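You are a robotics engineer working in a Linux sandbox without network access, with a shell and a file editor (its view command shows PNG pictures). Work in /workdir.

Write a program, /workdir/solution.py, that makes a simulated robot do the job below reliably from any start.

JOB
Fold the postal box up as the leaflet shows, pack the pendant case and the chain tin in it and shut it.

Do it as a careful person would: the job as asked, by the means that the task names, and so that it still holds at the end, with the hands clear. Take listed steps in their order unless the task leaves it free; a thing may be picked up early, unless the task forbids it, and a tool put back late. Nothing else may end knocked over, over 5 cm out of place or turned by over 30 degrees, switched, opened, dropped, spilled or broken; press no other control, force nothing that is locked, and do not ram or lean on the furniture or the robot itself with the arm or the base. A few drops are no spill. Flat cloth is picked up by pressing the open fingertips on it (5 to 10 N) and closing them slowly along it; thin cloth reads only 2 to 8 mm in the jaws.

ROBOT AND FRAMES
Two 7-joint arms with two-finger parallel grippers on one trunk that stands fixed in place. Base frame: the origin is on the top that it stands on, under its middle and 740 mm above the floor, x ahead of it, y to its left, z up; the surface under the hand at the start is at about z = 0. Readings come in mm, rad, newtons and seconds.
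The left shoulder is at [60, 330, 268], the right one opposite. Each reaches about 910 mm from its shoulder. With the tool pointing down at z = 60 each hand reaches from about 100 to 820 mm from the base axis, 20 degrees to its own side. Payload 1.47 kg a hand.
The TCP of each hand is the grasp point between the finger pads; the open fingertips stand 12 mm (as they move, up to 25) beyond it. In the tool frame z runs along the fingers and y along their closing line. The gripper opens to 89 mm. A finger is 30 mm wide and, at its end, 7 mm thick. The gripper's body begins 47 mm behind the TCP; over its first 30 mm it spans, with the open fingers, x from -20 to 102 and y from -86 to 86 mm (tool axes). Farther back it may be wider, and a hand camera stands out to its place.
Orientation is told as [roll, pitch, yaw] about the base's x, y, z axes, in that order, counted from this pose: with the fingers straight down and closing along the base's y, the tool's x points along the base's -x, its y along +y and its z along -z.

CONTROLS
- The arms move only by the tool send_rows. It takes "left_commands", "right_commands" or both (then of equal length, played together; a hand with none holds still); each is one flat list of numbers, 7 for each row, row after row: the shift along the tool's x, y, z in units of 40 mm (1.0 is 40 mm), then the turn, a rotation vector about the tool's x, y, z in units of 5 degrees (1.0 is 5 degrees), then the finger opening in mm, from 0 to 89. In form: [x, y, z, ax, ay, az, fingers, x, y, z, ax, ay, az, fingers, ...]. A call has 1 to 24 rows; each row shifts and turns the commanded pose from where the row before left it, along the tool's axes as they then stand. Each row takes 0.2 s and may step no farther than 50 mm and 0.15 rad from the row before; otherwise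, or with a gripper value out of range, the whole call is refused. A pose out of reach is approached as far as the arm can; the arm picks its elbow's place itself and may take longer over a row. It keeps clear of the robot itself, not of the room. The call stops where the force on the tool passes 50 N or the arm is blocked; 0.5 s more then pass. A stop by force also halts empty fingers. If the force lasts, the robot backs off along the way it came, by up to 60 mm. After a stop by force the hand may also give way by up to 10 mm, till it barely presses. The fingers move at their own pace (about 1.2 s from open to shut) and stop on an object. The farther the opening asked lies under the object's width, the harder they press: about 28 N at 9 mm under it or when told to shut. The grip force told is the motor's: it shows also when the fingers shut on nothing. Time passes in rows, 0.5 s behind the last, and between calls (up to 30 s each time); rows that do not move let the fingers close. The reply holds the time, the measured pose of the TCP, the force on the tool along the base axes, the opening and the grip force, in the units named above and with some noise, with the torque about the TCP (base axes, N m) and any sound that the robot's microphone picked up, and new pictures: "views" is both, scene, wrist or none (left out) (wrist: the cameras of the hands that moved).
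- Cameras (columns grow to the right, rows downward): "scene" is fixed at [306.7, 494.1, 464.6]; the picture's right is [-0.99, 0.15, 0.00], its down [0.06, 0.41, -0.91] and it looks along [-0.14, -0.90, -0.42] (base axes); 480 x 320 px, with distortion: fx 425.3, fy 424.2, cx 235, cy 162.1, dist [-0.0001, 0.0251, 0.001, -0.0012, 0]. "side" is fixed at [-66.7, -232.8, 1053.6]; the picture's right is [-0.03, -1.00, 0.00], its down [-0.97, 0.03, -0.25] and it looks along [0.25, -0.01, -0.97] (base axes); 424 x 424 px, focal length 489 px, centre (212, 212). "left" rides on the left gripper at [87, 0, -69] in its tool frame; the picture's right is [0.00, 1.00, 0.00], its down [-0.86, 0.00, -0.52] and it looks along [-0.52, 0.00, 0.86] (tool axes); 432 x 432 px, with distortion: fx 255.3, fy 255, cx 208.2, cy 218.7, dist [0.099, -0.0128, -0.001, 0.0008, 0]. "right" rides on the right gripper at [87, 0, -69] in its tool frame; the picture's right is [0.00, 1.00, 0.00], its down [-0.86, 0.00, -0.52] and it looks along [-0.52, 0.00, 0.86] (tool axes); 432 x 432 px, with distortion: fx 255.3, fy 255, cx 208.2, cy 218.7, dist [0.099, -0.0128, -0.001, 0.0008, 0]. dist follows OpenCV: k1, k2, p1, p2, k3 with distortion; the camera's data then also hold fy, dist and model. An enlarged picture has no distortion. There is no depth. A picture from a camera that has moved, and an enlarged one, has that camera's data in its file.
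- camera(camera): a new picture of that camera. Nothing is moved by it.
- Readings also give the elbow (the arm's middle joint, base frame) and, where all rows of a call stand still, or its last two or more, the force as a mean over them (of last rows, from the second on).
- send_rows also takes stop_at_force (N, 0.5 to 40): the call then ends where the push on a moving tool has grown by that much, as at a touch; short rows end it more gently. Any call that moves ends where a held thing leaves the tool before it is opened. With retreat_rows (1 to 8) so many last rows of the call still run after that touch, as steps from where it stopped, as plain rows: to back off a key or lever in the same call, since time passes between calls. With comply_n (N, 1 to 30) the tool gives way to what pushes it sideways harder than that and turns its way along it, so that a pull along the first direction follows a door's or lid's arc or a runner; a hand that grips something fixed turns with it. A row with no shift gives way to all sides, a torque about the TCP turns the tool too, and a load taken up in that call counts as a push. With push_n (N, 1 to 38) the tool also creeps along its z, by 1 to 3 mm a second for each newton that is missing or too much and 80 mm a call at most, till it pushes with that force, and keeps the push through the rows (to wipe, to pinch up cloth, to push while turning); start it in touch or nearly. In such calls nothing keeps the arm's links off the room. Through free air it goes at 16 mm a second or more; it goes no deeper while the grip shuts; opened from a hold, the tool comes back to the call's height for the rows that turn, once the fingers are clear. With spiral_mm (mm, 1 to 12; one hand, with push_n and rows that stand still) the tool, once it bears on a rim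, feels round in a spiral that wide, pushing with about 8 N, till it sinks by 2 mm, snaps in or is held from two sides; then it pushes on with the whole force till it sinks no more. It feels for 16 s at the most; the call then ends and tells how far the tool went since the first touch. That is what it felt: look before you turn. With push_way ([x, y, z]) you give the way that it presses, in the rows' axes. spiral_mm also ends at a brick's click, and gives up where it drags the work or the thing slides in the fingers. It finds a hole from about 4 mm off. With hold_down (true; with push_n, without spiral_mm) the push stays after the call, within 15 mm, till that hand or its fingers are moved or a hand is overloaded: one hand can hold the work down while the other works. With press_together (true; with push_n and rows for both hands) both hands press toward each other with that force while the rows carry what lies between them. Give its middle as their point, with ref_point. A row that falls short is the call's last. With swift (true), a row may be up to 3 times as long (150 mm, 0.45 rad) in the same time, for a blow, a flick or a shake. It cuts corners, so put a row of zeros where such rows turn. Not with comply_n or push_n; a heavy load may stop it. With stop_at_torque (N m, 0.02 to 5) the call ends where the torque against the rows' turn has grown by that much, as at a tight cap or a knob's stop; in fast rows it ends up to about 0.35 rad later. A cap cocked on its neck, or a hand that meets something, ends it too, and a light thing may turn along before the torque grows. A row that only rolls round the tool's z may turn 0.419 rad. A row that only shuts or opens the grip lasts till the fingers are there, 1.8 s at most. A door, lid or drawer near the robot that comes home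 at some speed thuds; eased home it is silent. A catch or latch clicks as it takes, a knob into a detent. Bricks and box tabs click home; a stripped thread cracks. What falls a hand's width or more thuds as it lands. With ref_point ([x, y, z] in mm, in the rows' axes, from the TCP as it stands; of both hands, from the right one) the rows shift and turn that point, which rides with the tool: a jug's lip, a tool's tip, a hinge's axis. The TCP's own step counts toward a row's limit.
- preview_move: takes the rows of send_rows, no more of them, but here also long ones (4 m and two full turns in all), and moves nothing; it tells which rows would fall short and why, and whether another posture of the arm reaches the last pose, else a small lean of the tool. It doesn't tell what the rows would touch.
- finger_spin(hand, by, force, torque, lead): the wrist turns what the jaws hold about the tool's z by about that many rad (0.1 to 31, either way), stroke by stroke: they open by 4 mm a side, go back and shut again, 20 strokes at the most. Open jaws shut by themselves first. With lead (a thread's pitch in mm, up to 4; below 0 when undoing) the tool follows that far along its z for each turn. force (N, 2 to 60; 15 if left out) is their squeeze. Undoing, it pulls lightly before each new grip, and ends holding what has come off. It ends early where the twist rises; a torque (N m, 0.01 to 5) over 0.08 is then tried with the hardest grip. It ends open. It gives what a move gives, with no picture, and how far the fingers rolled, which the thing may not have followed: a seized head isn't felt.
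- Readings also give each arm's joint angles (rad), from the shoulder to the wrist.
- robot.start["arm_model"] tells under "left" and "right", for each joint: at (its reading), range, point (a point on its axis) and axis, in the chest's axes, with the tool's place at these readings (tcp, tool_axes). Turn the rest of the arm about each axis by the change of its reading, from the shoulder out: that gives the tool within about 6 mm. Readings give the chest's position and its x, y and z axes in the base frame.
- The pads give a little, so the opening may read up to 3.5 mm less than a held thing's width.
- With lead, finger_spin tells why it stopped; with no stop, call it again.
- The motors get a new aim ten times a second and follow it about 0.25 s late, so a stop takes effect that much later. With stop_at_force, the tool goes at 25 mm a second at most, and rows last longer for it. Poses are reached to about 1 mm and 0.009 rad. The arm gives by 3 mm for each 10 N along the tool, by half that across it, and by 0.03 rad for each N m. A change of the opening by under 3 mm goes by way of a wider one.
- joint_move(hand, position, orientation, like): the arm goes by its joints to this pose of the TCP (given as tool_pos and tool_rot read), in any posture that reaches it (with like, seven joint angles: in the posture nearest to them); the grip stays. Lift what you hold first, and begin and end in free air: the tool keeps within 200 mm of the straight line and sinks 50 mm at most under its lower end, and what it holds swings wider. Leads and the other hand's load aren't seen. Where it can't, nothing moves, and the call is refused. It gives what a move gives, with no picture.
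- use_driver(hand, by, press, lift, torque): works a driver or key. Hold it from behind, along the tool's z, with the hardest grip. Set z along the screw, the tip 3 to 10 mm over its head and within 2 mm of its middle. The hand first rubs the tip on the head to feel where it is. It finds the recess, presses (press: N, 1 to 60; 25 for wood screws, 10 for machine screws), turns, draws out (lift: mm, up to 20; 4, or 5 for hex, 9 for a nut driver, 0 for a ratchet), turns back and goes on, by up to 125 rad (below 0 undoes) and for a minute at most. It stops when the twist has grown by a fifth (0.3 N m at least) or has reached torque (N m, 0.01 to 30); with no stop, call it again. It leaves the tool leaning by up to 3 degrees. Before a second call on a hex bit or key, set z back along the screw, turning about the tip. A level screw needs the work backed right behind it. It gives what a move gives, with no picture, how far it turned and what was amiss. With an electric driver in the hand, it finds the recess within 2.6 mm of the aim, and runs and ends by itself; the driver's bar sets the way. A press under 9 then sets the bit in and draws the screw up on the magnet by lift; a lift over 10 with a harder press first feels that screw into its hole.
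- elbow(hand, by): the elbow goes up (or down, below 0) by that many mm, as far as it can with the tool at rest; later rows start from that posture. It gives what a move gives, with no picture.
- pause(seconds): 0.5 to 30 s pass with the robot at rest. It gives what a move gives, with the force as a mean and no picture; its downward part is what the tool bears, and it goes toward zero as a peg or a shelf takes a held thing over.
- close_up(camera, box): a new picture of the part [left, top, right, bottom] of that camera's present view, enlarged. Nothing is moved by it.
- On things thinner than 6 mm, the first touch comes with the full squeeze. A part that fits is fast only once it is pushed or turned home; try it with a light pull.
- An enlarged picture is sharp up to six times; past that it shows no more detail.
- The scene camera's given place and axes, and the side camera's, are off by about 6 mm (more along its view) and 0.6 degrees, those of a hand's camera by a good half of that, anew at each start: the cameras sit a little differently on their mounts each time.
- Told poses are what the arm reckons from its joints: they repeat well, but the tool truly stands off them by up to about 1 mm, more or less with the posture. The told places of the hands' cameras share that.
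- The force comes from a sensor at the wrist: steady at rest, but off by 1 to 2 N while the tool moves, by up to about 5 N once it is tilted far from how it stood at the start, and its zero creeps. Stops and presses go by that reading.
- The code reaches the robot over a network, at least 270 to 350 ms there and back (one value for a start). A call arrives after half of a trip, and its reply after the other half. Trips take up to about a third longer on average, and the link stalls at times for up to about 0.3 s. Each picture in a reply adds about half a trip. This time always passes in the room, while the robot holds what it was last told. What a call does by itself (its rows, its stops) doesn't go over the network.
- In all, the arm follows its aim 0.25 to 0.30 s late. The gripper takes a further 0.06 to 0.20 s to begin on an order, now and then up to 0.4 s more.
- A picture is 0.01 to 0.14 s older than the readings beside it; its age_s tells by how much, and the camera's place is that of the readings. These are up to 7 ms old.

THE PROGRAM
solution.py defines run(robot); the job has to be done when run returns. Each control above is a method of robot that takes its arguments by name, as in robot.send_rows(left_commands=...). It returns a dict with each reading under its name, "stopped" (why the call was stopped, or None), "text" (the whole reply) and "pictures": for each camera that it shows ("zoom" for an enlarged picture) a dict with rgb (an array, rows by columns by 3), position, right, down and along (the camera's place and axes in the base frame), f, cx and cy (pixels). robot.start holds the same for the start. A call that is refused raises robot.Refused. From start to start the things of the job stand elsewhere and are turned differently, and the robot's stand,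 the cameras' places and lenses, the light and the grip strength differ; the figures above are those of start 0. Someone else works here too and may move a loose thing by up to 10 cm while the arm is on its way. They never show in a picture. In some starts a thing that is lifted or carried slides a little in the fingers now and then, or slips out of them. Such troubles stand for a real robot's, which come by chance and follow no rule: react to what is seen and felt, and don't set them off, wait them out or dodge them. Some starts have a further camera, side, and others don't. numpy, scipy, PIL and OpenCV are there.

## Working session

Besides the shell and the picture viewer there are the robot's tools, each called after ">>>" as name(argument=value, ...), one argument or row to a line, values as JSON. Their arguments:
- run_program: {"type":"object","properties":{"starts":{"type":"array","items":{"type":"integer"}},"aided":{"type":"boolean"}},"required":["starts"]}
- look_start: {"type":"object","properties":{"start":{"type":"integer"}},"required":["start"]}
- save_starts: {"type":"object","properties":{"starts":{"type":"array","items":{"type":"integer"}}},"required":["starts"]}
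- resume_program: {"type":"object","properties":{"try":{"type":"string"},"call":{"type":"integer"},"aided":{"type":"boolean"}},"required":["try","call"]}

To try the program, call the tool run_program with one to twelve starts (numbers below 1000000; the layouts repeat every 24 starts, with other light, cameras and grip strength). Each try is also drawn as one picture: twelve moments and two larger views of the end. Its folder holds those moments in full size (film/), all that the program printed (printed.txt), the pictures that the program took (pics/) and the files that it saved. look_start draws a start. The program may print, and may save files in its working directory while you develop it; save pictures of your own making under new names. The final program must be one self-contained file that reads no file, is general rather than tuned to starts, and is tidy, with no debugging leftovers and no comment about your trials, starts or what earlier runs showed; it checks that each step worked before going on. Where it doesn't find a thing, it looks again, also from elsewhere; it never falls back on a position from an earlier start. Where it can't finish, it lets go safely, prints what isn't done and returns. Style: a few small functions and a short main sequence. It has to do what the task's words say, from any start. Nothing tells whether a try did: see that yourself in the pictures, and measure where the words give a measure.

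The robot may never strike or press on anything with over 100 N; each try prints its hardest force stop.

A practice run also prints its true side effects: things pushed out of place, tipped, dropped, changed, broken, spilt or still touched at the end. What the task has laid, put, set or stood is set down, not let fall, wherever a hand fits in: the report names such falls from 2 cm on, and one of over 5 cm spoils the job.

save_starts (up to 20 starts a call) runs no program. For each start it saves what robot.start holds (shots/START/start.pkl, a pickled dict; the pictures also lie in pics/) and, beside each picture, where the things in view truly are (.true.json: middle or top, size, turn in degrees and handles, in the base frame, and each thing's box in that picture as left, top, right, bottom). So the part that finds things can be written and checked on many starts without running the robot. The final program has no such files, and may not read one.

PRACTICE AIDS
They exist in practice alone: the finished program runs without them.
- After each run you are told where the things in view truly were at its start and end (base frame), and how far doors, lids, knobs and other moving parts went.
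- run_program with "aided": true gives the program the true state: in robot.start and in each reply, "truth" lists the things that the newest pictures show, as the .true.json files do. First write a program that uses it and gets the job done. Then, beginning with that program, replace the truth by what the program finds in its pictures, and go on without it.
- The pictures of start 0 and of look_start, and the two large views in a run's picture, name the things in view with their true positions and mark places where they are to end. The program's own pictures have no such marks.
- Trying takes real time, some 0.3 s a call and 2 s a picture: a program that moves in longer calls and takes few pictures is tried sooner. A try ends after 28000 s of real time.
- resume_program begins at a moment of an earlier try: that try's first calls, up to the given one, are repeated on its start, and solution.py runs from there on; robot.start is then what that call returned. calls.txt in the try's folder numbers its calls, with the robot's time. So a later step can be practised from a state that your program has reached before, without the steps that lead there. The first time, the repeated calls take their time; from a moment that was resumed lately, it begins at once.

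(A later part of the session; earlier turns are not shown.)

```bash
cd /workdir; cat src/6_plan.py src/7_drive.py
```

```text
# ---------------------------------------------------------------- planning

FLOOR_SPOTS = [(50, -40, 0), (-50, -40, 0), (50, 95, 0), (-50, 95, 0)]


class Sketch:
    """Stands in for a hand and notes the poses that a step would take it through."""

    def __init__(self):
        self.poses, self.company, self.partner = [], [], None

    def move(self, poses, partner=(), **_):
        for hand, way in ((self, poses), (self.partner, partner)):
            for pose in way:
                hand.poses.append(pose)
                hand.company.append(max(len(hand.partner.poses) - 1, 0))

    def lower(self, pose):
        self.move([pose])

    def grip(self, opening):
        self.move([self.poses[-1].opened(opening)])

    def width(self):
        return self.poses[-1].grip

    def feel(self):
        return self.poses[-1].tip, np.asarray(self.poses[-1].load)

    def press(self, load):
        return np.zeros(3)

    def ignore(self, *_):
        pass

    tare = wait = clasp = check_width = check_support = check_free = ignore


def thin_out(poses):
    """A few poses that span them all, and for each pose the number of the nearest of those."""
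    balls = np.array([hand_at(pose)[0] for pose in poses])
    apart = np.linalg.norm(balls[:, None] - balls, axis=-1).max(axis=-1)
    kept = [int(apart.max(axis=1).argmax())]
    while apart[kept].min(axis=0).max() > 22:
        kept.append(int(apart[kept].min(axis=0).argmax()))
    return [poses[k] for k in kept], apart[kept].argmin(axis=0)


Draft = namedtuple("Draft", "option firsts tracks pairs loaded entry holder hand_gap")


def draft(act, option):
    """What one way of doing a step asks of the working hand and of the aiding one."""
    work, aid = Sketch(), Sketch()
    work.partner, aid.partner = aid, work
    act(work, aid, **option)
    used = [hand for hand in (work, aid) if hand.poses]
    tracks, nearest = zip(*(thin_out(hand.poses) for hand in used))
    pairs = set()
    if aid.poses:
        pairs = set(enumerate(work.company)) | {(i, j) for j, i in enumerate(aid.company)}
    hand_gap = min((gaps_between(hand_at(work.poses[i]), hand_at(aid.poses[j])).min() for i, j in pairs), default=99)
    loaded = [pose.tip for hand in used for pose in hand.poses if pose.load[2] > 10]
    holder = [hand_at(pose) for pose in aid.poses if pose.load[2] > 10 and pose.tip[2] < 20]
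    entry = [hand_at(pose) for pose in aid.poses[:3] if holder]
    return Draft(option, [hand.poses[0] for hand in used], tracks, {(nearest[0][i], nearest[1][j]) for i, j in pairs},
                 loaded, entry, holder, hand_gap)


DRAFTS = {}


def drafts(step):
    key = step.name, repr(step.options)
    if key not in DRAFTS:
        DRAFTS[key] = [d for d in (draft(step.act, option) for option in step.options) if d.hand_gap > 8]
    return DRAFTS[key]


def track_slack(room, hand, track, places, least):
    """For each place of the box, how many mm a hand has to spare all along a track."""
    slack = np.full(len(places), 99.0)
    for pose in track:
        live = np.flatnonzero(slack >= least)
        joints, spare = solve(hand, pose.seen_from(places[live]))
        slack[live] = np.minimum(slack[live], spare * 250)
        fits = slack[live] >= least
        gap = room.arm_gap(hand, body(hand, joints[fits], pose.grip))
        slack[live[fits]] = np.minimum(slack[live[fits]], gap)
    return slack


def track_bodies(hand, track, places):
    return [body(hand, solve(hand, pose.seen_from(places))[0], pose.grip) for pose in track]


def arms_gap(plan, hand, places):
    """Least gap between the two arms during a step; the hands' own gap is settled in the draft."""
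    work, aid = (track_bodies(h, track, places) for h, track in zip((hand, OTHER[hand]), plan.tracks))
    least = np.full(len(places), 99.0)
    for i, j in plan.pairs:
        gaps = gaps_between(work[i], aid[j])
        gaps[:, ARM_PARTS:, ARM_PARTS:] = 99
        least = np.minimum(least, gaps.min(axis=(1, 2)))
    return least


def walls(angles):
    """The raised part of the box's rim, as balls without size."""
    rim = shape(angles)[1]
    return rim[rim[:, 2] > 8], np.zeros((rim[:, 2] > 8).sum())


def fitting(step, angles):
    """The drafts of a step whose holding hand has room between the walls."""
    before, during = walls(angles), walls({**angles, **step.passing})
    return [plan for plan in drafts(step) if all(gaps_between(balls, rim).min(initial=0) > -5
                                                 for hands, rim in ((plan.entry, before), (plan.holder, during)) for balls in hands)]


def step_slack(room, step, angles, places, least, enough, barred=()):
    """For each place of the box, the slack of the best way to do a step there, and that way."""
    best, ways, known = np.full(len(places), -99.0), [None] * len(places), {}
    room_slack = np.where(room.box_gap(places, {**angles, **step.result}) >= 2, 99.0, -99.0)
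    if step.passing:
        room_slack[room.box_gap(places, {**angles, **step.passing}) < 2] = -99
    for plan, hand in product(fitting(step, angles), HANDS):
        if (step.name, repr(plan.option), hand) in barred:
            continue
        slack = np.minimum(room_slack, room.bearing(places, plan.loaded or [(0, 0, 0)]) - 24 * bool(plan.holder))
        for h, track in zip((hand, OTHER[hand]), plan.tracks):
            key = h, b"".join(pose.tip.tobytes() + pose.axes.tobytes() for pose in track)
            values = known.setdefault(key, np.full(len(places), np.nan))
            new = np.isnan(values) & (slack >= least) & (best < enough)
            if new.any():
                values[new] = track_slack(room, h, track, places[new], least)
            slack = np.minimum(slack, np.nan_to_num(values, nan=-99))
        better = np.flatnonzero((slack >= least) & (slack > best + 2) & (best < enough))
        if plan.pairs and len(better):
            slack[better] = np.minimum(slack[better], arms_gap(plan, hand, places[better]))
        for k in better[slack[better] > best[better] + 2]:
            best[k], ways[k] = slack[k], (plan, hand)
    return best, ways


Handle = namedtuple("Handle", "act hand pose")
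# The flat blank's middle and its radius of friction, and spots on its right edge with their outward headings.
BLANK_MIDDLE, BLANK_RADIUS = np.array([0, 48, 0]), 144
EDGE_SPOTS = (125, 202, 0), (71.5, 277, 15.7), (136, -88, 0), (83, -155, 0), (110, -127, -90)


def handles(angles):
    """The ways to move the open box: by a pinch on a wall that stands, or else by a fingertip pressed on the blank."""
    spots = [((86.5 * side, 0, 30), 90) for side, name in SIDE_NAME.items() if 70 < angles.get(f"{name} side", 0) < 110]
    if min(angles.get("front wall", 0), angles.get("inner wall", 0)) > 80:
        spots.append(((0, -68.2, 28), 0))
    poses = [Pose(np.array(spot), tool(camera + flip, lean, camera + flip))
             for (spot, camera), flip, lean in product(spots, (0, 180), (0, 18, -18))]
    if poses:
        return [Handle(slide, hand, pose) for pose, hand in product(poses, HANDS)]
    spots = (0, 0), (0, 190), (0, 97), (0, -50), (0, -105), (65, 0), (-65, 0)
    poses = [on_card(spot, tool(camera, lean, camera)) for spot, camera, lean in product(spots, (0, 90, 180, 270), (0, 22))]
    return [Handle(drag, hand, pose) for pose, hand in product(poses, HANDS)]


def turning(room, place, angle):
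    """The handle with the most room that turns the flat blank by this angle, and the places on the way; or None."""
    best, most = None, 12
    for (x, y, out), side in product(EDGE_SPOTS, (1, -1)):
        spot, out = np.array([side * x, y, 0]), 90 + side * (out - 90)
        lever = (spot - BLANK_MIDDLE) @ heading(out + 90)
        pivot = BLANK_MIDDLE - heading(out + 90) * BLANK_RADIUS ** 2 / lever
        yaws = place[2] + np.linspace(0, angle, abs(angle) // 5 + 2)
        places = to_base(place, pivot[None]) - turn(UP, yaws) @ pivot + UP * yaws[:, None]
        gap = min(room.box_gap(places, {}).min(), room.bearing(places, FLOOR_SPOTS + [spot]).min(), 25)
        for hand, flip, lean in product(HANDS, (0, 180), (0, 20, -20)) if lever * angle > 0 else ():
            pose = on_card(spot + PAD * heading(out), tool(out + flip, lean, out + 90), 0)
            slack = min(gap, track_slack(room, hand, [pose, above(pose)], places, 0).min()) - abs(lean) / 5
            if slack > most:
                best, most = (Handle(nudge, hand, pose), places), slack
    return best


class Roads:
    """The cheapest ways to slide the box from its place to every other place on a lattice."""

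    def __init__(self, room, place, angles, least):
        self.handles = handles(angles)
        self.turns = turns = self.handles[0].act is slide
        pitch = 20 if turns else 10
        axes = [p + pitch * np.arange(min(np.ceil((low - p) / pitch), 0) - 1, max((high - p) // pitch, 0) + 2)
                for p, low, high in ((place[0], 60, 520), (place[1], -560, 560))]
        lattice = np.stack(np.meshgrid(*axes, place[2] + 7.5 * np.arange(48 if turns else 1), indexing="ij"), -1)
        box_gap = self.box_gaps(room, lattice, angles, place)
        number = np.where(box_gap > -99, np.cumsum(box_gap > -99).reshape(box_gap.shape) - 1, -1)
        self.places, box_gap = lattice[number >= 0], box_gap[number >= 0]
        overhang = np.clip(-room.bearing(self.places, np.vstack(shape(angles)[0])), 0, 100)
        count, links = len(self.places), list(self.neighbours(number, pitch))
        starts, ends, lengths = (np.concatenate(part) for part in zip(*links))
        rows, columns, costs = [], [], []
        for layer, handle in enumerate(self.handles, 1):
            track = [handle.pose.opened(45 * turns), above(handle.pose.opened(45 * turns))]
            slack = track_slack(room, handle.hand, track, self.places, least)
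            if not turns:
                slack = np.minimum(slack, room.bearing(self.places, [handle.pose.tip]) - 20)
            toll = 1 + overhang / 100 + np.clip(35 - box_gap, 0, 35) ** 2 / 70 + np.clip(20 - slack, 0, 20) / 10
            open_, held = (slack[starts] >= least) & (slack[ends] >= least), np.flatnonzero(slack >= least)
            rows += [starts[open_] + layer * count, held]
            columns += [ends[open_] + layer * count, held + layer * count]
            costs += [(lengths * (toll[starts] + toll[ends]) / 2)[open_], np.full(len(held), 120 + 100 * (handle.pose.axes[2, 2] > -0.99))]
        size = count * (len(self.handles) + 1)
        graph = sparse.csr_matrix((np.concatenate(costs), (np.concatenate(rows), np.concatenate(columns))), (size, size))
        here = np.linalg.norm(self.places - place, axis=1).argmin()
        cost, self.before = dijkstra(graph, directed=False, indices=here, return_predecessors=True)
        self.cost, self.box_gap = cost[:count], box_gap

    @staticmethod
    def box_gaps(room, lattice, angles, place):
        """The box's gap at each place of the lattice; -99 where it may not be."""
        places = lattice.reshape(-1, 3)
        gaps = np.full(len(places), -99.0)
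        live = room.bearing(places, FLOOR_SPOTS) >= min(5, room.bearing(place, FLOOR_SPOTS) - 1)
        least = np.minimum(6, room.box_gap(place, angles) - 1 + np.linalg.norm(places[:, :2] - place[:2], axis=1) / 20)
        live[live] = room.things_gap(to_base(places[live], np.vstack(shape(angles)[0])[::3])).min(axis=1) >= least[live]
        for part in np.array_split(np.flatnonzero(live), 20):
            gaps[part] = room.box_gap(places[part], angles)
        gaps = np.where(gaps >= least, gaps, -99).reshape(lattice.shape[:3])
        gaps[[0, -1]], gaps[:, [0, -1]] = -99, -99
        return gaps

    @staticmethod
    def neighbours(number, pitch):
        for move in product((-1, 0, 1), (-1, 0, 1), (-1, 0, 1) if number.shape[2] > 1 else (0,)):
            if move > (0, 0, 0):
                beside = np.roll(number, move, axis=(0, 1, 2))
                both = (number >= 0) & (beside >= 0)
                yield number[both], beside[both], np.full(both.sum(), np.linalg.norm(np.multiply(move, (pitch, pitch, 22))))

    def apart(self, places, target):
        """How far places are from a target, in what the handles can make good."""
        turned = (places[..., 2] - target[2] + 180) % 360 - 180
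        return np.hypot(np.linalg.norm((places - target)[..., :2], axis=-1), 2 * turned * self.turns)

    def legs(self, goal):
        """The way to one place, as handles with the places that each takes the box through."""
        chain = [goal]
        while self.before[chain[-1]] >= 0:
            chain.append(self.before[chain[-1]])
        legs, last = [], 0
        for layer, index in (divmod(node, len(self.places)) for node in chain[::-1]):
            if layer and not last:
                legs.append((self.handles[layer - 1], []))
            if layer:
                legs[-1][1].append(self.places[index])
            last = layer
        return legs


def dead_end(room, stage, angles, place):
    """Whether the box, folded as far as it can be at this place, is shut off from the rest of its stage."""
    rest = [step for step in stage if step_slack(room, step, angles, place[None], 3, 3)[0][0] < 3]
    for step in stage:
        angles = angles if step in rest else {**angles, **step.result}
    return bool(rest) and best_place(room, Roads(room, place, angles, 3), [rest], angles, 3, ()) is None


def best_place(room, roads, stages, angles, least, barred):
    """The number of the reachable place at which the most of the coming steps can be done, or None."""
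    live = np.flatnonzero(np.isfinite(roads.cost) & (roads.cost > 0) & (roads.box_gap >= min(least, 10)))
    slack, done, later = np.full(len(roads.places), 40.0), 0, angles
    for stage in stages:
        if len(live) > 4000:
            live = live[np.linspace(0, len(live) - 1, 4000).astype(int)]
        slacks = np.array([step_slack(room, step, later, roads.places[live], least, 25, barred)[0] for step in stage])
        count = (slacks >= least).sum(axis=0)
        if not count.any():
            break
        slack[live] = np.minimum(slack[live], np.where(slacks >= least, slacks, 99).min(axis=0))
        live, done = live[count == count.max()], done + count.max()
        if count.max() < len(stage):
            break
        for step in stage:
            later = {**later, **step.result}
    while done and len(live):
        goal = live[np.argmin(roads.cost[live] - 30 * np.minimum(slack[live], 25))]
        if roads.turns or not dead_end(room, stages[0], angles, roads.places[goal]):
            return goal
        live = live[roads.apart(roads.places[live], roads.places[goal]) > 100]
    return None
# ---------------------------------------------------------------- driving the arms

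Aim = namedtuple("Aim", "tcp axes grip")
MOST_ROWS = 24


def spin_between(start, goal):
    return Rotation.from_matrix(start.axes.T @ goal.axes).as_rotvec(degrees=True)


def spread_out(start, goals, step, swing):
    """One aim for each row, leading through the goals by at most `step` mm and `swing` degrees a row."""
    aims = []
    for goal in goals:
        shift, spin = goal.tcp - start.tcp, spin_between(start, goal)
        count = int(np.ceil(max(np.linalg.norm(shift) / step, np.linalg.norm(spin) / swing, 1) - 1e-6))
        aims += [Aim(start.tcp + shift * part, start.axes @ Rotation.from_rotvec(spin * part, degrees=True).as_matrix(), goal.grip)
                 for part in np.arange(1, count + 1) / count]
        start = goal
    return aims


class Arms:
    """Moves the arms in the base frame, and keeps what they were last told and what they last read."""

    def __init__(self, robot):
        self.robot, self.reading = robot, robot.start
        self.aims = {hand: self.measured(hand) for hand in HANDS}
        self.carrier = None

    def read(self, hand, what):
        return np.array(self.reading[f"{hand}_{what}"], float)

    def measured(self, hand):
        axes = Rotation.from_euler("xyz", self.read(hand, "tool_rot")).as_matrix() @ TOOL_DOWN
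        return Aim(self.read(hand, "tool_pos"), axes, float(np.clip(self.read(hand, "opening"), 0, 89)))

    def pose(self, hand):
        tcp, axes, grip = self.measured(hand)
        return Pose(tcp + axes[:, 2] * tip_length(grip), axes, grip)

    def call(self, control, **arguments):
        """Runs one control and tells why it stopped; after a stop the arms aim at where they are."""
        try:
            self.reading = getattr(self.robot, control)(**arguments)
        except self.robot.Refused as refusal:
            raise Upset(f"a move was refused: {refusal}") from None
        stopped = self.reading["stopped"]
        if stopped:
            self.aims = {hand: self.measured(hand)._replace(grip=self.aims[hand].grip) for hand in HANDS}
        return stopped

    def send(self, rows, **options):
        """Sends one call of aims, equally many for each hand."""
        for hand, aims in rows.items():
            starts, self.aims[hand] = [self.aims[hand]] + aims, aims[-1]
            options[f"{hand}_commands"] = [float(number) for start, aim in zip(starts, aims) for number in (
                *start.axes.T @ (aim.tcp - start.tcp) / 40, *spin_between(start, aim) / 5, aim.grip * (hand != self.carrier))]
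        return self.call("send_rows", views="none", **options)

    def follow(self, ways, step=40, swing=7.5):
        """Leads the hands through their aims. Card that slips out of a loose pinch is no reason to give up."""
        slips = 0
        while ways:
            rows = {hand: spread_out(self.aims[hand], way, step, swing) for hand, way in ways.items()}
            done = min(max(map(len, rows.values())), MOST_ROWS)
            ends = {hand: rows[hand][-1] if hand in rows else self.aims[hand] for hand in HANDS}
            stopped = self.send({hand: (aims + aims[-1:] * done)[:done] for hand, aims in rows.items()})
            ways = {hand: aims[done:] for hand, aims in rows.items() if aims[done:]}
            if stopped:
                slips += 1
                if "held thing" not in stopped or self.carrier or slips > 3:
                    raise Upset(stopped)
                lead = max(rows, key=lambda hand: len(rows[hand]))
                done = 1 + np.argmin([np.linalg.norm(aim.tcp - self.aims[lead].tcp) for aim in rows[lead][:done]])
                ways = {hand: rows.get(hand, [])[done:] or [ends[hand]] for hand in HANDS}

    def grip(self, hand, opening):
        self.follow({hand: [self.aims[hand]._replace(grip=opening)]})

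    def swing(self, hand, tcp, axes, joints):
        """Takes an arm by its joints to a pose in free air; if the robot will not, by rows along the same way."""
        goal, orientation = Aim(tcp, axes, self.aims[hand].grip), Rotation.from_matrix(axes @ TOOL_DOWN).as_euler("xyz")
        try:
            stopped = self.call("joint_move", hand=hand, position=tcp.tolist(), orientation=orientation.tolist(), like=joints.tolist())
        except Upset:
            way = zip(*link_frames(hand, np.linspace(self.read(hand, "joint angles"), joints, 10)[1:-1])[-1])
            self.follow({hand: [Aim(*frame, goal.grip) for frame in way] + [goal]}, step=25)
            stopped = np.linalg.norm(self.measured(hand).tcp - tcp) > 8 and "the arm falls short"
        if stopped:
            raise Upset(stopped)
        self.aims[hand] = goal

    def draw_in(self):
        """Brings the hands down and toward their columns, away from any shelf ahead."""
        ways = {}
        for hand, aim in self.aims.items():
            lower = aim.tcp - UP * np.clip(aim.tcp[2] - 260, 0, 40)
            reach = (lower - SHOULDER[hand]) * [1, 1, 0]
            ways[hand] = [aim._replace(tcp=lower), aim._replace(tcp=lower - reach * (1 - 290 / max(reach[0], 290)))]
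        self.follow(ways, step=20)

    def stand_clear(self):
        """Loosens any pinch and lifts both hands off the work."""
        for hand in sorted(HANDS, key=lambda hand: -self.pose(hand).tip[2]):
            pose = self.pose(hand)
            if pose.tip[2] < HOVER - 25:
                if pose.grip > self.aims[hand].grip + 1.5 and hand != self.carrier:
                    self.grip(hand, min(pose.grip + 25, 89))
                    pose = pose._replace(grip=self.aims[hand].grip)
                self.follow({hand: [Aim(above(pose).tcp, pose.axes, self.aims[hand].grip)]}, step=12)


class Hand:
    """One hand as the steps use it: in the frame of the box or of a thing."""

    def __init__(self, arms, name, place):
        self.arms, self.name, self.place = arms, name, np.array(place, float)
        self.spin, self.zero = turn(UP, place[2]), np.zeros(3)

    def aim(self, pose, hand):
        pose = pose.seen_from(self.place)
        return Aim(pose.tcp - compliance(hand, self.arms.read(hand, "joint angles")) @ pose.load, pose.axes, pose.grip)

    def move(self, poses, partner=(), **pace):
        """Goes through poses, pressing on as far as their loads bend the arm; the other hand may go along."""
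        ways = {self.name: poses, OTHER[self.name]: partner}
        self.arms.follow({hand: [self.aim(pose, hand) for pose in way] for hand, way in ways.items() if way}, **pace)

    def lower(self, pose):
        """Goes to a pose, or till it touches something."""
        aims = spread_out(self.arms.aims[self.name], [self.aim(pose, self.name)], 4, 2)
        self.arms.send({self.name: aims[:MOST_ROWS]}, stop_at_force=4)

    def grip(self, opening):
        if self.arms.carrier == self.name:
            self.arms.carrier = None
        self.arms.grip(self.name, opening)

    def clasp(self, width):
        """Shuts on a thing of this width, and keeps shut till the next grip."""
        self.grip(0)
        self.check_width(width, 6)
        self.arms.carrier = self.name

    def width(self):
        return self.arms.pose(self.name).grip

    def check_width(self, width, tolerance):
        if abs(self.width() - width) > tolerance:
            raise Upset("the fingers do not hold what they should")

    def check_support(self, least):
        if self.feel()[1][2] < least:
            raise Upset("the fingertip found nothing to press on")

    def check_free(self):
        if np.linalg.norm(self.arms.read(self.name, "force")) > 12:
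            raise Upset("a finger came down on something")

    def tare(self):
        self.zero = self.arms.read(self.name, "force")

    def feel(self):
        """Where the fingertips are, and the force that they bear."""
        tip = self.arms.pose(self.name).tip - self.place * [1, 1, 0]
        return tip @ self.spin, (self.arms.read(self.name, "force") - self.zero) @ self.spin

    def press(self, load):
        """Corrects the aim till the tool bears this load, and tells by how much."""
        start = self.arms.aims[self.name].tcp
        for _ in range(3):
            missing = self.spin @ (load - self.feel()[1])
            if np.linalg.norm(missing) < 1.6 + np.linalg.norm(load) / 14:
                break
            aim, give = self.arms.aims[self.name], compliance(self.name, self.arms.read(self.name, "joint angles"))
            self.arms.follow({self.name: [aim._replace(tcp=aim.tcp - give @ missing)]}, step=4)
        return (self.arms.aims[self.name].tcp - start) @ self.spin

    def wait(self, seconds):
        self.arms.call("pause", seconds=seconds)
```

```bash
cd /workdir; cat src/8_route.py src/9_job.py
```

```text
# ---------------------------------------------------------------- moves through free air

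Sweep = namedtuple("Sweep", "seconds balls gaps")


def crowding(gaps):
    """What it costs, in seconds, to pass things at these gaps."""
    near, touching, blocked = (np.clip(limit - gaps, 0, None) for limit in (32, 6, min(-8, gaps[0])))
    return (near ** 2 / 300 + 2 * touching + 40 * blocked).sum()


class Airway:
    """The postures that one arm may stop at: its present one, its goal if any, and high ones round its column."""

    def __init__(self, room, box, hand, joints, grip, goal):
        self.room, self.box, self.hand, self.grip, self.sweeps = room, box, hand, grip, {}
        ends = [joints] + ([] if goal is None else [goal])
        tools = [link_frames(hand, end)[-1] for end in ends]
        raised = [solve(hand, Pose(tcp + axes[:, 2] * tip_length(0) + UP * height, axes)) for tcp, axes in tools for height in (60, 130)]
        around = [solve(hand, Pose(SHOULDER[hand] * [1, 1, 0] + 265 * heading(a) + UP * 250, tool(a)))[0] for a in range(-90, 91, 30)]
        self.postures = ends + [posture for posture, spare in raised if spare > 0]
        self.postures += [np.r_[posture[:6], end[6]] for posture in around for end in ends]

    def sweep(self, start, end):
        """The time that a move between two postures takes, the room that it sweeps, and its gaps to the room."""
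        if (start, end) not in self.sweeps:
            a, b = self.postures[start], self.postures[end]
            joints = np.linspace(a, b, int(np.max(abs(b - a) * [16, 16, 10, 12, 6, 6, 4])) + 1 + (start != end))
            balls, tcp = body(self.hand, joints, self.grip), link_frames(self.hand, joints)[-1][0]
            gaps = np.minimum(self.room.arm_gap(self.hand, balls), gaps_between(balls, self.box).min(axis=(1, 2)))
            direct = np.linalg.norm(tcp - np.linspace(tcp[0], tcp[-1], len(tcp)), axis=1).max() < 140
            direct &= tcp[:, 2].min() > tcp[[0, -1], 2].min() - 25
            self.sweeps[start, end] = Sweep(self.seconds(start, end) if direct else np.inf, balls, gaps)
        return self.sweeps[start, end]

    def seconds(self, start, end):
        return (start != end) * (1.5 + abs(self.postures[end] - self.postures[start]).max())

    def gaps_to(self, start, end, balls):
        return gaps_between(self.sweep(start, end).balls, balls).min(axis=(1, 2))

    def out_of_the_way(self, bodies):
        """The numbers of the high postures that keep clear of all these bodies."""
        high = np.array([k for k in range(len(self.postures)) if self.sweep(k, k).balls[0][..., 2].min() > 200])
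        gaps = np.array([min([self.sweep(k, k).gaps[0] + 25] + [self.gaps_to(k, k, balls)[0] for balls in bodies]) for k in high])
        return high[gaps >= min(45, gaps.max())]


def route(airways, accepted):
    """Moves (hand, number of a posture), one arm at a time, till each arm is in one of its accepted postures."""

    def ahead(state):
        return sum(min(airways[hand].seconds(at, end) for end in accepted[hand]) for hand, at in zip(HANDS, state))

    def toll(hand, start, end, other_at):
        own, other = airways[hand].sweep(start, end), airways[OTHER[hand]].sweep(other_at, other_at)
        return own.seconds + crowding(np.minimum(own.gaps, airways[hand].gaps_to(start, end, other.balls)))

    queue, settled = [(0.0, 0.0, (0, 0), (), None)], set()
    while queue:
        _, cost, state, moves, untried = heapq.heappop(queue)
        if state in settled:
            continue
        if untried:
            cost += toll(*untried)
            heapq.heappush(queue, (cost + ahead(state), cost, state, moves, ()))
        elif ahead(state) == 0:
            return moves, cost
        else:
            settled.add(state)
            for k, hand in enumerate(HANDS):
                for end in set(range(len(airways[hand].postures))) - {state[k]}:
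                    after = state[:k] + (end,) + state[k + 1:]
                    hope = cost + airways[hand].seconds(state[k], end) + ahead(after)
                    heapq.heappush(queue, (hope, cost, after, moves + ((hand, end),), (hand, state[k], end, state[1 - k])))


def travel(arms, room, box, tracks):
    """Brings each hand to the first pose of its track, and a hand without one out of the other's way."""
    airways, accepted = {}, {}
    for hand in HANDS:
        if hand in tracks and hand != arms.carrier and tracks[hand][0].grip < arms.aims[hand].grip - 3:
            arms.grip(hand, tracks[hand][0].grip)
        goal = solve(hand, tracks[hand][0])[0] if hand in tracks else None
        airways[hand] = Airway(room, (box, np.zeros(len(box))), hand, arms.read(hand, "joint angles"), arms.pose(hand).grip, goal)
        accepted[hand] = [1]
    for hand in set(HANDS) - set(tracks):
        busy = [body(OTHER[hand], solve(OTHER[hand], pose)[0], pose.grip) for pose in tracks.get(OTHER[hand], ())]
        accepted[hand] = airways[hand].out_of_the_way(busy)
    moves, cost = route(airways, accepted)
    if cost > 400:
        raise Upset("there is no free way for the arms")
    for hand, number in moves:
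        joints = airways[hand].postures[number]
        goal = (tracks[hand][0].tcp, tracks[hand][0].axes) if hand in tracks and number == 1 else link_frames(hand, joints)[-1]
        arms.swing(hand, *goal, joints)
# ---------------------------------------------------------------- keeping track

class Sight:
    """What is known of the room, the box and the things, and the looks that keep it true."""

    def __init__(self, arms):
        self.arms, self.tracker = arms, Tracker()
        self.room, self.place, self.angles, self.board, self.things = None, None, {}, None, {}
        self.colours, self.locked, self.latest = {}, set(), []

    def pictures(self):
        return [(hand, self.arms.robot.camera(camera=hand)["pictures"][hand]) for hand in HANDS]

    def views(self, pictures=None):
        return [View(hand, picture, self.colours[hand], self.tracker.mount(hand)) for hand, picture in pictures or self.pictures()]

    def survey(self):
        """Maps the table from high postures; these are safe before anything is known."""
        self.arms.draw_in()
        order = sorted(HANDS, key=lambda hand: self.arms.pose(hand).tip[1] * np.sign(SHOULDER[hand][1]))
        pictures = []
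        for lookouts in ((230, -90), (230, 0), (230, 90)), ((150, 45), (300, -45)):
            for (y, camera), hand in product(lookouts, order):
                pose = Pose(np.array([310, y * np.sign(SHOULDER[hand][1]), 318]), tool(camera * np.sign(SHOULDER[hand][1])), 89)
                self.arms.swing(hand, pose.tcp, pose.axes, solve(hand, pose)[0])
                pictures += self.pictures() if hand == order[-1] else []
            self.colours = {hand: table_colour([picture for camera, picture in pictures if camera == hand]) for hand in HANDS}
            views = self.views(pictures)
            guess = search_box(views, {}, range(-180, 180, 5))
            if guess is not None and self.recognise(views, [guess]):
                self.board = search_board(views)
                self.room = Room(views, footprint(shape({})[0], self.place), self.board)
                self.spot_things(views)
                return
        raise Failure("the flat box is not to be seen")

    def obstacle(self):
        return to_base(self.place, box_points(self.angles))

    def peer(self, spot, camera):
        """Views from high above a spot, with the camera near the given heading if there is room for that."""
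        offsets = np.array(list(product((0, -70, 70), (0, -70, 70), range(-180, 180, 30))), float)
        places, pose = offsets + [spot[0], spot[1], camera], Pose(UP * 240, tool(0), 80)
        liking = -np.linalg.norm(offsets * [1, 1, 0.6], axis=1) / 10
        scores = np.array([np.minimum(track_slack(self.room, hand, [pose], places, 0), 30) * 2 + liking for hand in HANDS])
        k, best = np.unravel_index(scores.argmax(), scores.shape)
        if scores.max() > 0:
            travel(self.arms, self.room, self.obstacle(), {HANDS[k]: [pose.seen_from(places[best])]})
            self.arms.grip(HANDS[k], pose.grip)
        return self.views()

    def recognise(self, views, guesses, unsure=None):
        """Fits the box to the views, starting from the best guess; tells whether they bear the fit out."""
        angles = {**self.angles, **(unsure or {})}
        place = max(guesses, key=lambda guess: np.subtract(*agreement(views, self.tracker.fit(views, guess, angles, reaches=(16, 8))[0], angles))) \
            if len(guesses) > 1 else guesses[0]
        if unsure:
            place = self.tracker.fit(views, place, angles, list(unsure), reaches=(16, 8, 4))[0]
            for names in [list(unsure)[:2], *zip(unsure), *zip(unsure)]:
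                angles = gauge(views, place, angles, names)
        loose = [name for name, angle in angles.items() if angle and name not in self.locked]
        place, angles, doubt = self.tracker.fit(views, place, angles, loose)
        good, bad = agreement(views, place, angles)
        if doubt > 4 or good < max(15, 2.5 * bad):
            return False
        self.place, self.angles, _ = self.tracker.fit(views, place, angles, loose, reaches=(3,), learn=True)
        self.latest = views
        return True

    def lacking(self, proof):
        return [name for name, least in proof.items() if self.angles[name] < least]

    def follow_box(self, guesses=None, unsure=None, proof=None):
        """Finds the box where it is expected, or else by looks from several sides.
        That a fold falls short of its proof is believed only after two such looks."""
        guesses, before = guesses or [self.place], self.angles
        if self.recognise(self.views(), guesses, unsure) and not self.lacking(proof or {}):
            return
        views, (x, y, yaw) = [], guesses[-1]
        for k, (dx, dy, camera) in enumerate(((0, 0, 0), (0, 0, 90), (0, 0, -90), (0, 150, 45), (0, -150, -45))):
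            views += self.peer((x + dx, y + dy), camera)
            self.angles = before
            found = search_box(views, {**before, **(unsure or {})}, yaw + np.arange(-60, 61, 5))
            if self.recognise(views, guesses + ([] if found is None else [found]), unsure) and (k or not self.lacking(proof or {})):
                return
        raise Failure("the box is not to be seen")

    def spot_things(self, views, things=THINGS):
        """Notes the things that these views show, and returns the last one's place."""
        allowed = (self.room.support > 0) & (fixture_gap(GRID) > 5)
        for thing in things:
            place = search_thing(views, thing, allowed)
            if place is not None:
                self.things[thing.name] = place
        return place

    def find_thing(self, thing):
        """Looks for a thing where it last was, round there, on the board and all over the table."""
        known = [place[:2] for place in (self.things.pop(thing.name, None), self.board, self.place) if place is not None]
        spots = known + [known[0] + 110 * heading(a)[:2] for a in (0, 90, 180, 270)] + list(product((180, 380), (-550, -200, 200, 550)))
        for k, spot in enumerate(spots):
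            if self.spot_things(self.peer(spot, 70 * k), [thing]) is not None:
                return
        raise Failure(f"the {thing.name} is not to be seen")

    def in_box(self, thing):
        """Where a thing lies in the frame of the box, or None if it lies outside."""
        spot = ((self.things[thing.name] - self.place) @ turn(UP, self.place[2]))[:2]
        return spot if (abs(spot) < [70, 55]).all() else None

    def check_packed(self, thing):
        self.things[thing.name] = self.place
        if self.spot_things(self.latest, [thing]) is None or self.in_box(thing) is None:
            self.find_thing(thing)
        if self.in_box(thing) is None:
            raise Moved(f"the {thing.name} is not in the box")

    def floor_under(self, place):
        on_board = self.board is not None and footprint([BOARD], self.board)[cells(place)]
        return BOARD[0, 2] if on_board else CARD * footprint(shape(self.angles)[0], self.place)[cells(place)]


# ---------------------------------------------------------------- the job

Destination = namedtuple("Destination", "cost roads goal leeway")


class Moved(Upset):
    """Something is no longer where it was."""


class Short(Upset):
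    """A fold has not come far enough."""


class Job:
    """Works through the stages, and moves the box whenever the next step has no room."""

    def __init__(self, robot):
        self.arms = Arms(robot)
        self.sight = Sight(self.arms)
        self.stages = [list(stage) for stage in STAGES]
        self.barred, self.moves, self.unsure, self.put_back = set(), 0, {}, None

    def approach(self, plan, hand, place):
        """Brings the hands to where a plan begins, given the place of its frame."""
        tracks = {h: [pose.seen_from(place) for pose in [first] + track] for h, first, track in zip((hand, OTHER[hand]), plan.firsts, plan.tracks)}
        travel(self.arms, self.sight.room, self.sight.obstacle(), tracks)

    def approach_box(self, plan, hand):
        before = self.sight.place
        self.approach(plan, hand, before)
        self.sight.follow_box()
        if np.linalg.norm((self.sight.place - before) * [1, 1, 3]) > 15:
            raise Moved("the box has been moved")
        if self.far_from(plan, hand):
            self.approach(plan, hand, self.sight.place)

    def far_from(self, plan, hand):
        return any(np.linalg.norm(hand_at(first.seen_from(self.sight.place))[0][-5:] - hand_at(self.arms.pose(h))[0][-5:], axis=1).max() > 35
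                   for h, first in zip((hand, OTHER[hand]), plan.firsts))

    def act(self, act, option, hand, place):
        act(Hand(self.arms, hand, place), Hand(self.arms, OTHER[hand], place), **option)

    def picks(self, thing):
        """For each hand and lean with which a thing can be picked up, the best plan for that."""
        sight = self.sight
        place, ways = sight.things[thing.name], {}
        others = [(30.0, footprint([other.outline], sight.things[other.name])) for other in THINGS if other is not thing and other.name in sight.things]
        room = sight.room.with_loose(*others, *((panel[:, 2].max(), footprint([panel], sight.place)) for panel in shape(sight.angles)[0] if panel[:, 2].max() > 9))
        options = varied([dict(width=thing.width, floor=sight.floor_under(place))], lean=LEANS, camera=range(0, 360, 90 if len(thing.yaws) > 1 else 30))
        for plan, hand in product((draft(pick_up, option) for option in options), HANDS):
            slack = min(track_slack(room, hand, plan.tracks[0], place[None], 0)[0], 30)
            if slack > ways.get((hand, plan.option["lean"]), (3,))[0]:
                ways[hand, plan.option["lean"]] = slack, plan
        best = max([slack for slack, _ in ways.values()], default=0)
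        return {key: plan for key, (slack, plan) in ways.items() if slack >= min(best, 12)}

    def unusable(self):
        """The ways of doing steps that have failed here, or whose grasp cannot pick their thing up."""
        barred = set(self.barred)
        for step in (step for stage in self.stages for step in stage if step.thing and step.name in self.sight.things):
            picks = self.picks(step.thing)
            barred |= {(step.name, repr(option), hand) for option, hand in product(step.options, HANDS) if (hand, option["lean"]) not in picks}
        return barred

    def fetch(self, thing, hand, lean):
        """Picks a thing up, and notes how to put it back."""
        sight = self.sight
        plan, before = self.picks(thing)[hand, lean], sight.things[thing.name]
        self.approach(plan, hand, before)
        self.arms.grip(hand, plan.firsts[0].grip)
        seen = sight.spot_things([view for view in sight.views() if view.camera == hand], [thing]) is not None
        if not seen:
            sight.find_thing(thing)
        place = sight.things[thing.name]
        place[2] = before[2] + (place[2] - before[2] + 45) % 90 - 45
        if np.linalg.norm(place - before) > 20:
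            raise Moved(f"the {thing.name} has been moved")
        if not seen:
            self.approach(plan, hand, place)
        self.put_back = partial(self.lay_back, plan, hand, place)
        self.act(pick_up, plan.option, hand, place)

    def lay_back(self, plan, hand, place):
        self.approach(plan, hand, place)
        self.act(partial(set_down, spot=(0, 0)), plan.option, hand, place)

    def do(self, step, plan, hand):
        sight = self.sight
        if step.thing:
            self.fetch(step.thing, hand, plan.option["lean"])
        self.approach_box(plan, hand)
        self.unsure = step.result
        self.act(step.act, plan.option, hand, sight.place)
        sight.follow_box(unsure=step.result, proof=step.proof)
        self.unsure = {}
        if sight.lacking(step.proof):
            raise Short(f"the {sight.lacking(step.proof)[0]} is not folded far enough")
        if step.thing:
            sight.check_packed(step.thing)
        sight.angles.update(step.locks)
        sight.locked.update(step.locks)
        sight.things.pop(step.name, None)
        self.stages[0].remove(step)

    def shift(self, handle, places):
        """Moves the box through these places by one handle."""
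        sight = self.sight
        places = np.array(places[:9] if handle.act is drag else places)

        def option():
            offsets = (places - sight.place) @ turn(UP, sight.place[2])
            return dict(pose=handle.pose, places=offsets * [1, 1, handle.act is not drag])

        self.approach_box(draft(handle.act, option()), handle.hand)
        start = sight.place
        self.act(handle.act, option(), handle.hand, start)
        sight.follow_box([start + (places[-1] - start) * part for part in ((1,) if handle.act is slide else (0.4, 0.6, 1, 0.8))])
        if np.linalg.norm(sight.place - start) < np.linalg.norm(places[-1] - start) / 5 - 2:
            raise Upset("the box does not follow")

    def destination(self, start, slack):
        """The best place for the coming steps, with more than this slack, that the box can be slid to, or None."""
        sight, barred, roads = self.sight, self.unusable() - self.barred, {}
        for least, toll in (14, 0), (9, 200), (6, 400), (3, 600):
            if least <= slack + 1:
                break
            leeway = 8 if least > 8 else 3
            roads[leeway] = roads.get(leeway) or Roads(sight.room, start, sight.angles, leeway)
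            goal = best_place(sight.room, roads[leeway], self.stages, sight.angles, least, barred)
            if goal is not None:
                return Destination(roads[leeway].cost[goal] + toll, roads[leeway], goal, leeway)
        return None

    def turn_blank(self, cost, slack):
        """Turns the flat blank if that gives a cheaper way on than this; tells whether it did."""
        best = None
        for angle, sense in product((8, 15, 22, 30, 37, 45, 60), (1, -1)):
            toll = 300 + 5 * angle
            way = toll + 300 < cost and turning(self.sight.room, self.sight.place, angle * sense)
            after = way and self.destination(way[1][-1], slack)
            if after and toll + after.cost < cost:
                best, cost = way, toll + after.cost
        if best:
            self.shift(*best)
        return best is not None

    def make_room(self, slack):
        """Moves the box toward where the coming steps have more slack; tells whether there is such a place."""
        sight = self.sight
        found = self.destination(sight.place, slack)
        if not any(sight.angles.values()) and self.turn_blank(found.cost if found else np.inf, slack):
            return True
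        if found is None:
            return False
        _, roads, goal, leeway = found
        target, self.barred = roads.places[goal], set()
        for _ in range(14):
            self.shift(*roads.legs(goal)[0])
            if roads.apart(sight.place, target) < 9:
                break
            roads = Roads(sight.room, sight.place, sight.angles, leeway)
            goal = np.argmin(np.where(np.isfinite(roads.cost), roads.apart(roads.places, target), np.inf))
            if roads.cost[goal] == 0:
                break
        return True

    def leave_inside(self, step):
        """Counts a thing that has slipped into the box as packed; the other one gets the free half."""
        across = self.sight.in_box(step.thing)[0]
        free = np.copysign(np.clip(62 - abs(across), 38, 48), -across)
        self.stages[0] = [packing(other.thing, free) for other in self.stages[0] if other is not step]
        del self.sight.things[step.name]

    def advance(self):
        """Does one step of the present stage, or else moves the box."""
        sight = self.sight
        for step in (step for step in self.stages[0] if step.thing):
            if step.name not in sight.things:
                sight.find_thing(step.thing)
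            if sight.in_box(step.thing) is not None:
                return self.leave_inside(step)
        barred = self.unusable() if self.stages[0][0].thing else self.barred
        ways = [(step, *step_slack(sight.room, step, sight.angles, sight.place[None], 3, 25, barred)) for step in self.stages[0]]
        step, (slack,), (way,) = max(ways, key=lambda way: way[1][0])
        if slack < 8 and self.moves < 6 and sight.angles.get("lid", 0) < 45:
            self.moves += 1
            if self.make_room(slack):
                return
        if slack < 3:
            raise Failure(f"there is no room for the {step.name}")
        try:
            self.do(step, *way)
        except (Moved, Short):
            raise
        except Upset:
            self.barred.add((step.name, repr(way[0].option), way[1]))
            raise
        self.moves = 0

    def recover(self):
        """Gets the hands free after an upset, and looks at what has come of it."""
        self.arms.stand_clear()
        if self.arms.carrier and self.arms.pose(self.arms.carrier).grip > 30:
            self.put_back()
        self.arms.carrier = None
        self.sight.follow_box(unsure=self.unsure)
        self.unsure = {}

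    def work(self):
        upsets, shaken = 0, False
        while self.stages:
            try:
                if self.sight.room is None:
                    self.sight.survey()
                elif shaken:
                    self.recover()
                shaken = False
                self.advance()
            except Upset as upset:
                print(f"anew: {upset}")
                upsets, shaken = upsets + 1, True
                if upsets > 14:
                    raise Failure("too much has gone wrong") from upset
            self.stages = [stage for stage in self.stages if stage]

    def finish(self):
        """Sets down what is held and takes the hands away."""
        try:
            self.arms.stand_clear()
            if self.arms.carrier:
                self.put_back()
            if self.sight.room:
                travel(self.arms, self.sight.room, self.sight.obstacle(), {})
        except Upset as upset:
            print(f"the hands stay where they are: {upset}")


def run(robot):
    job = Job(robot)
    try:
        job.work()
    except (Failure, Upset) as failure:
        print(f"giving up, {failure}; not done:", ", ".join(step.name for stage in job.stages for step in stage))
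    job.finish()
```

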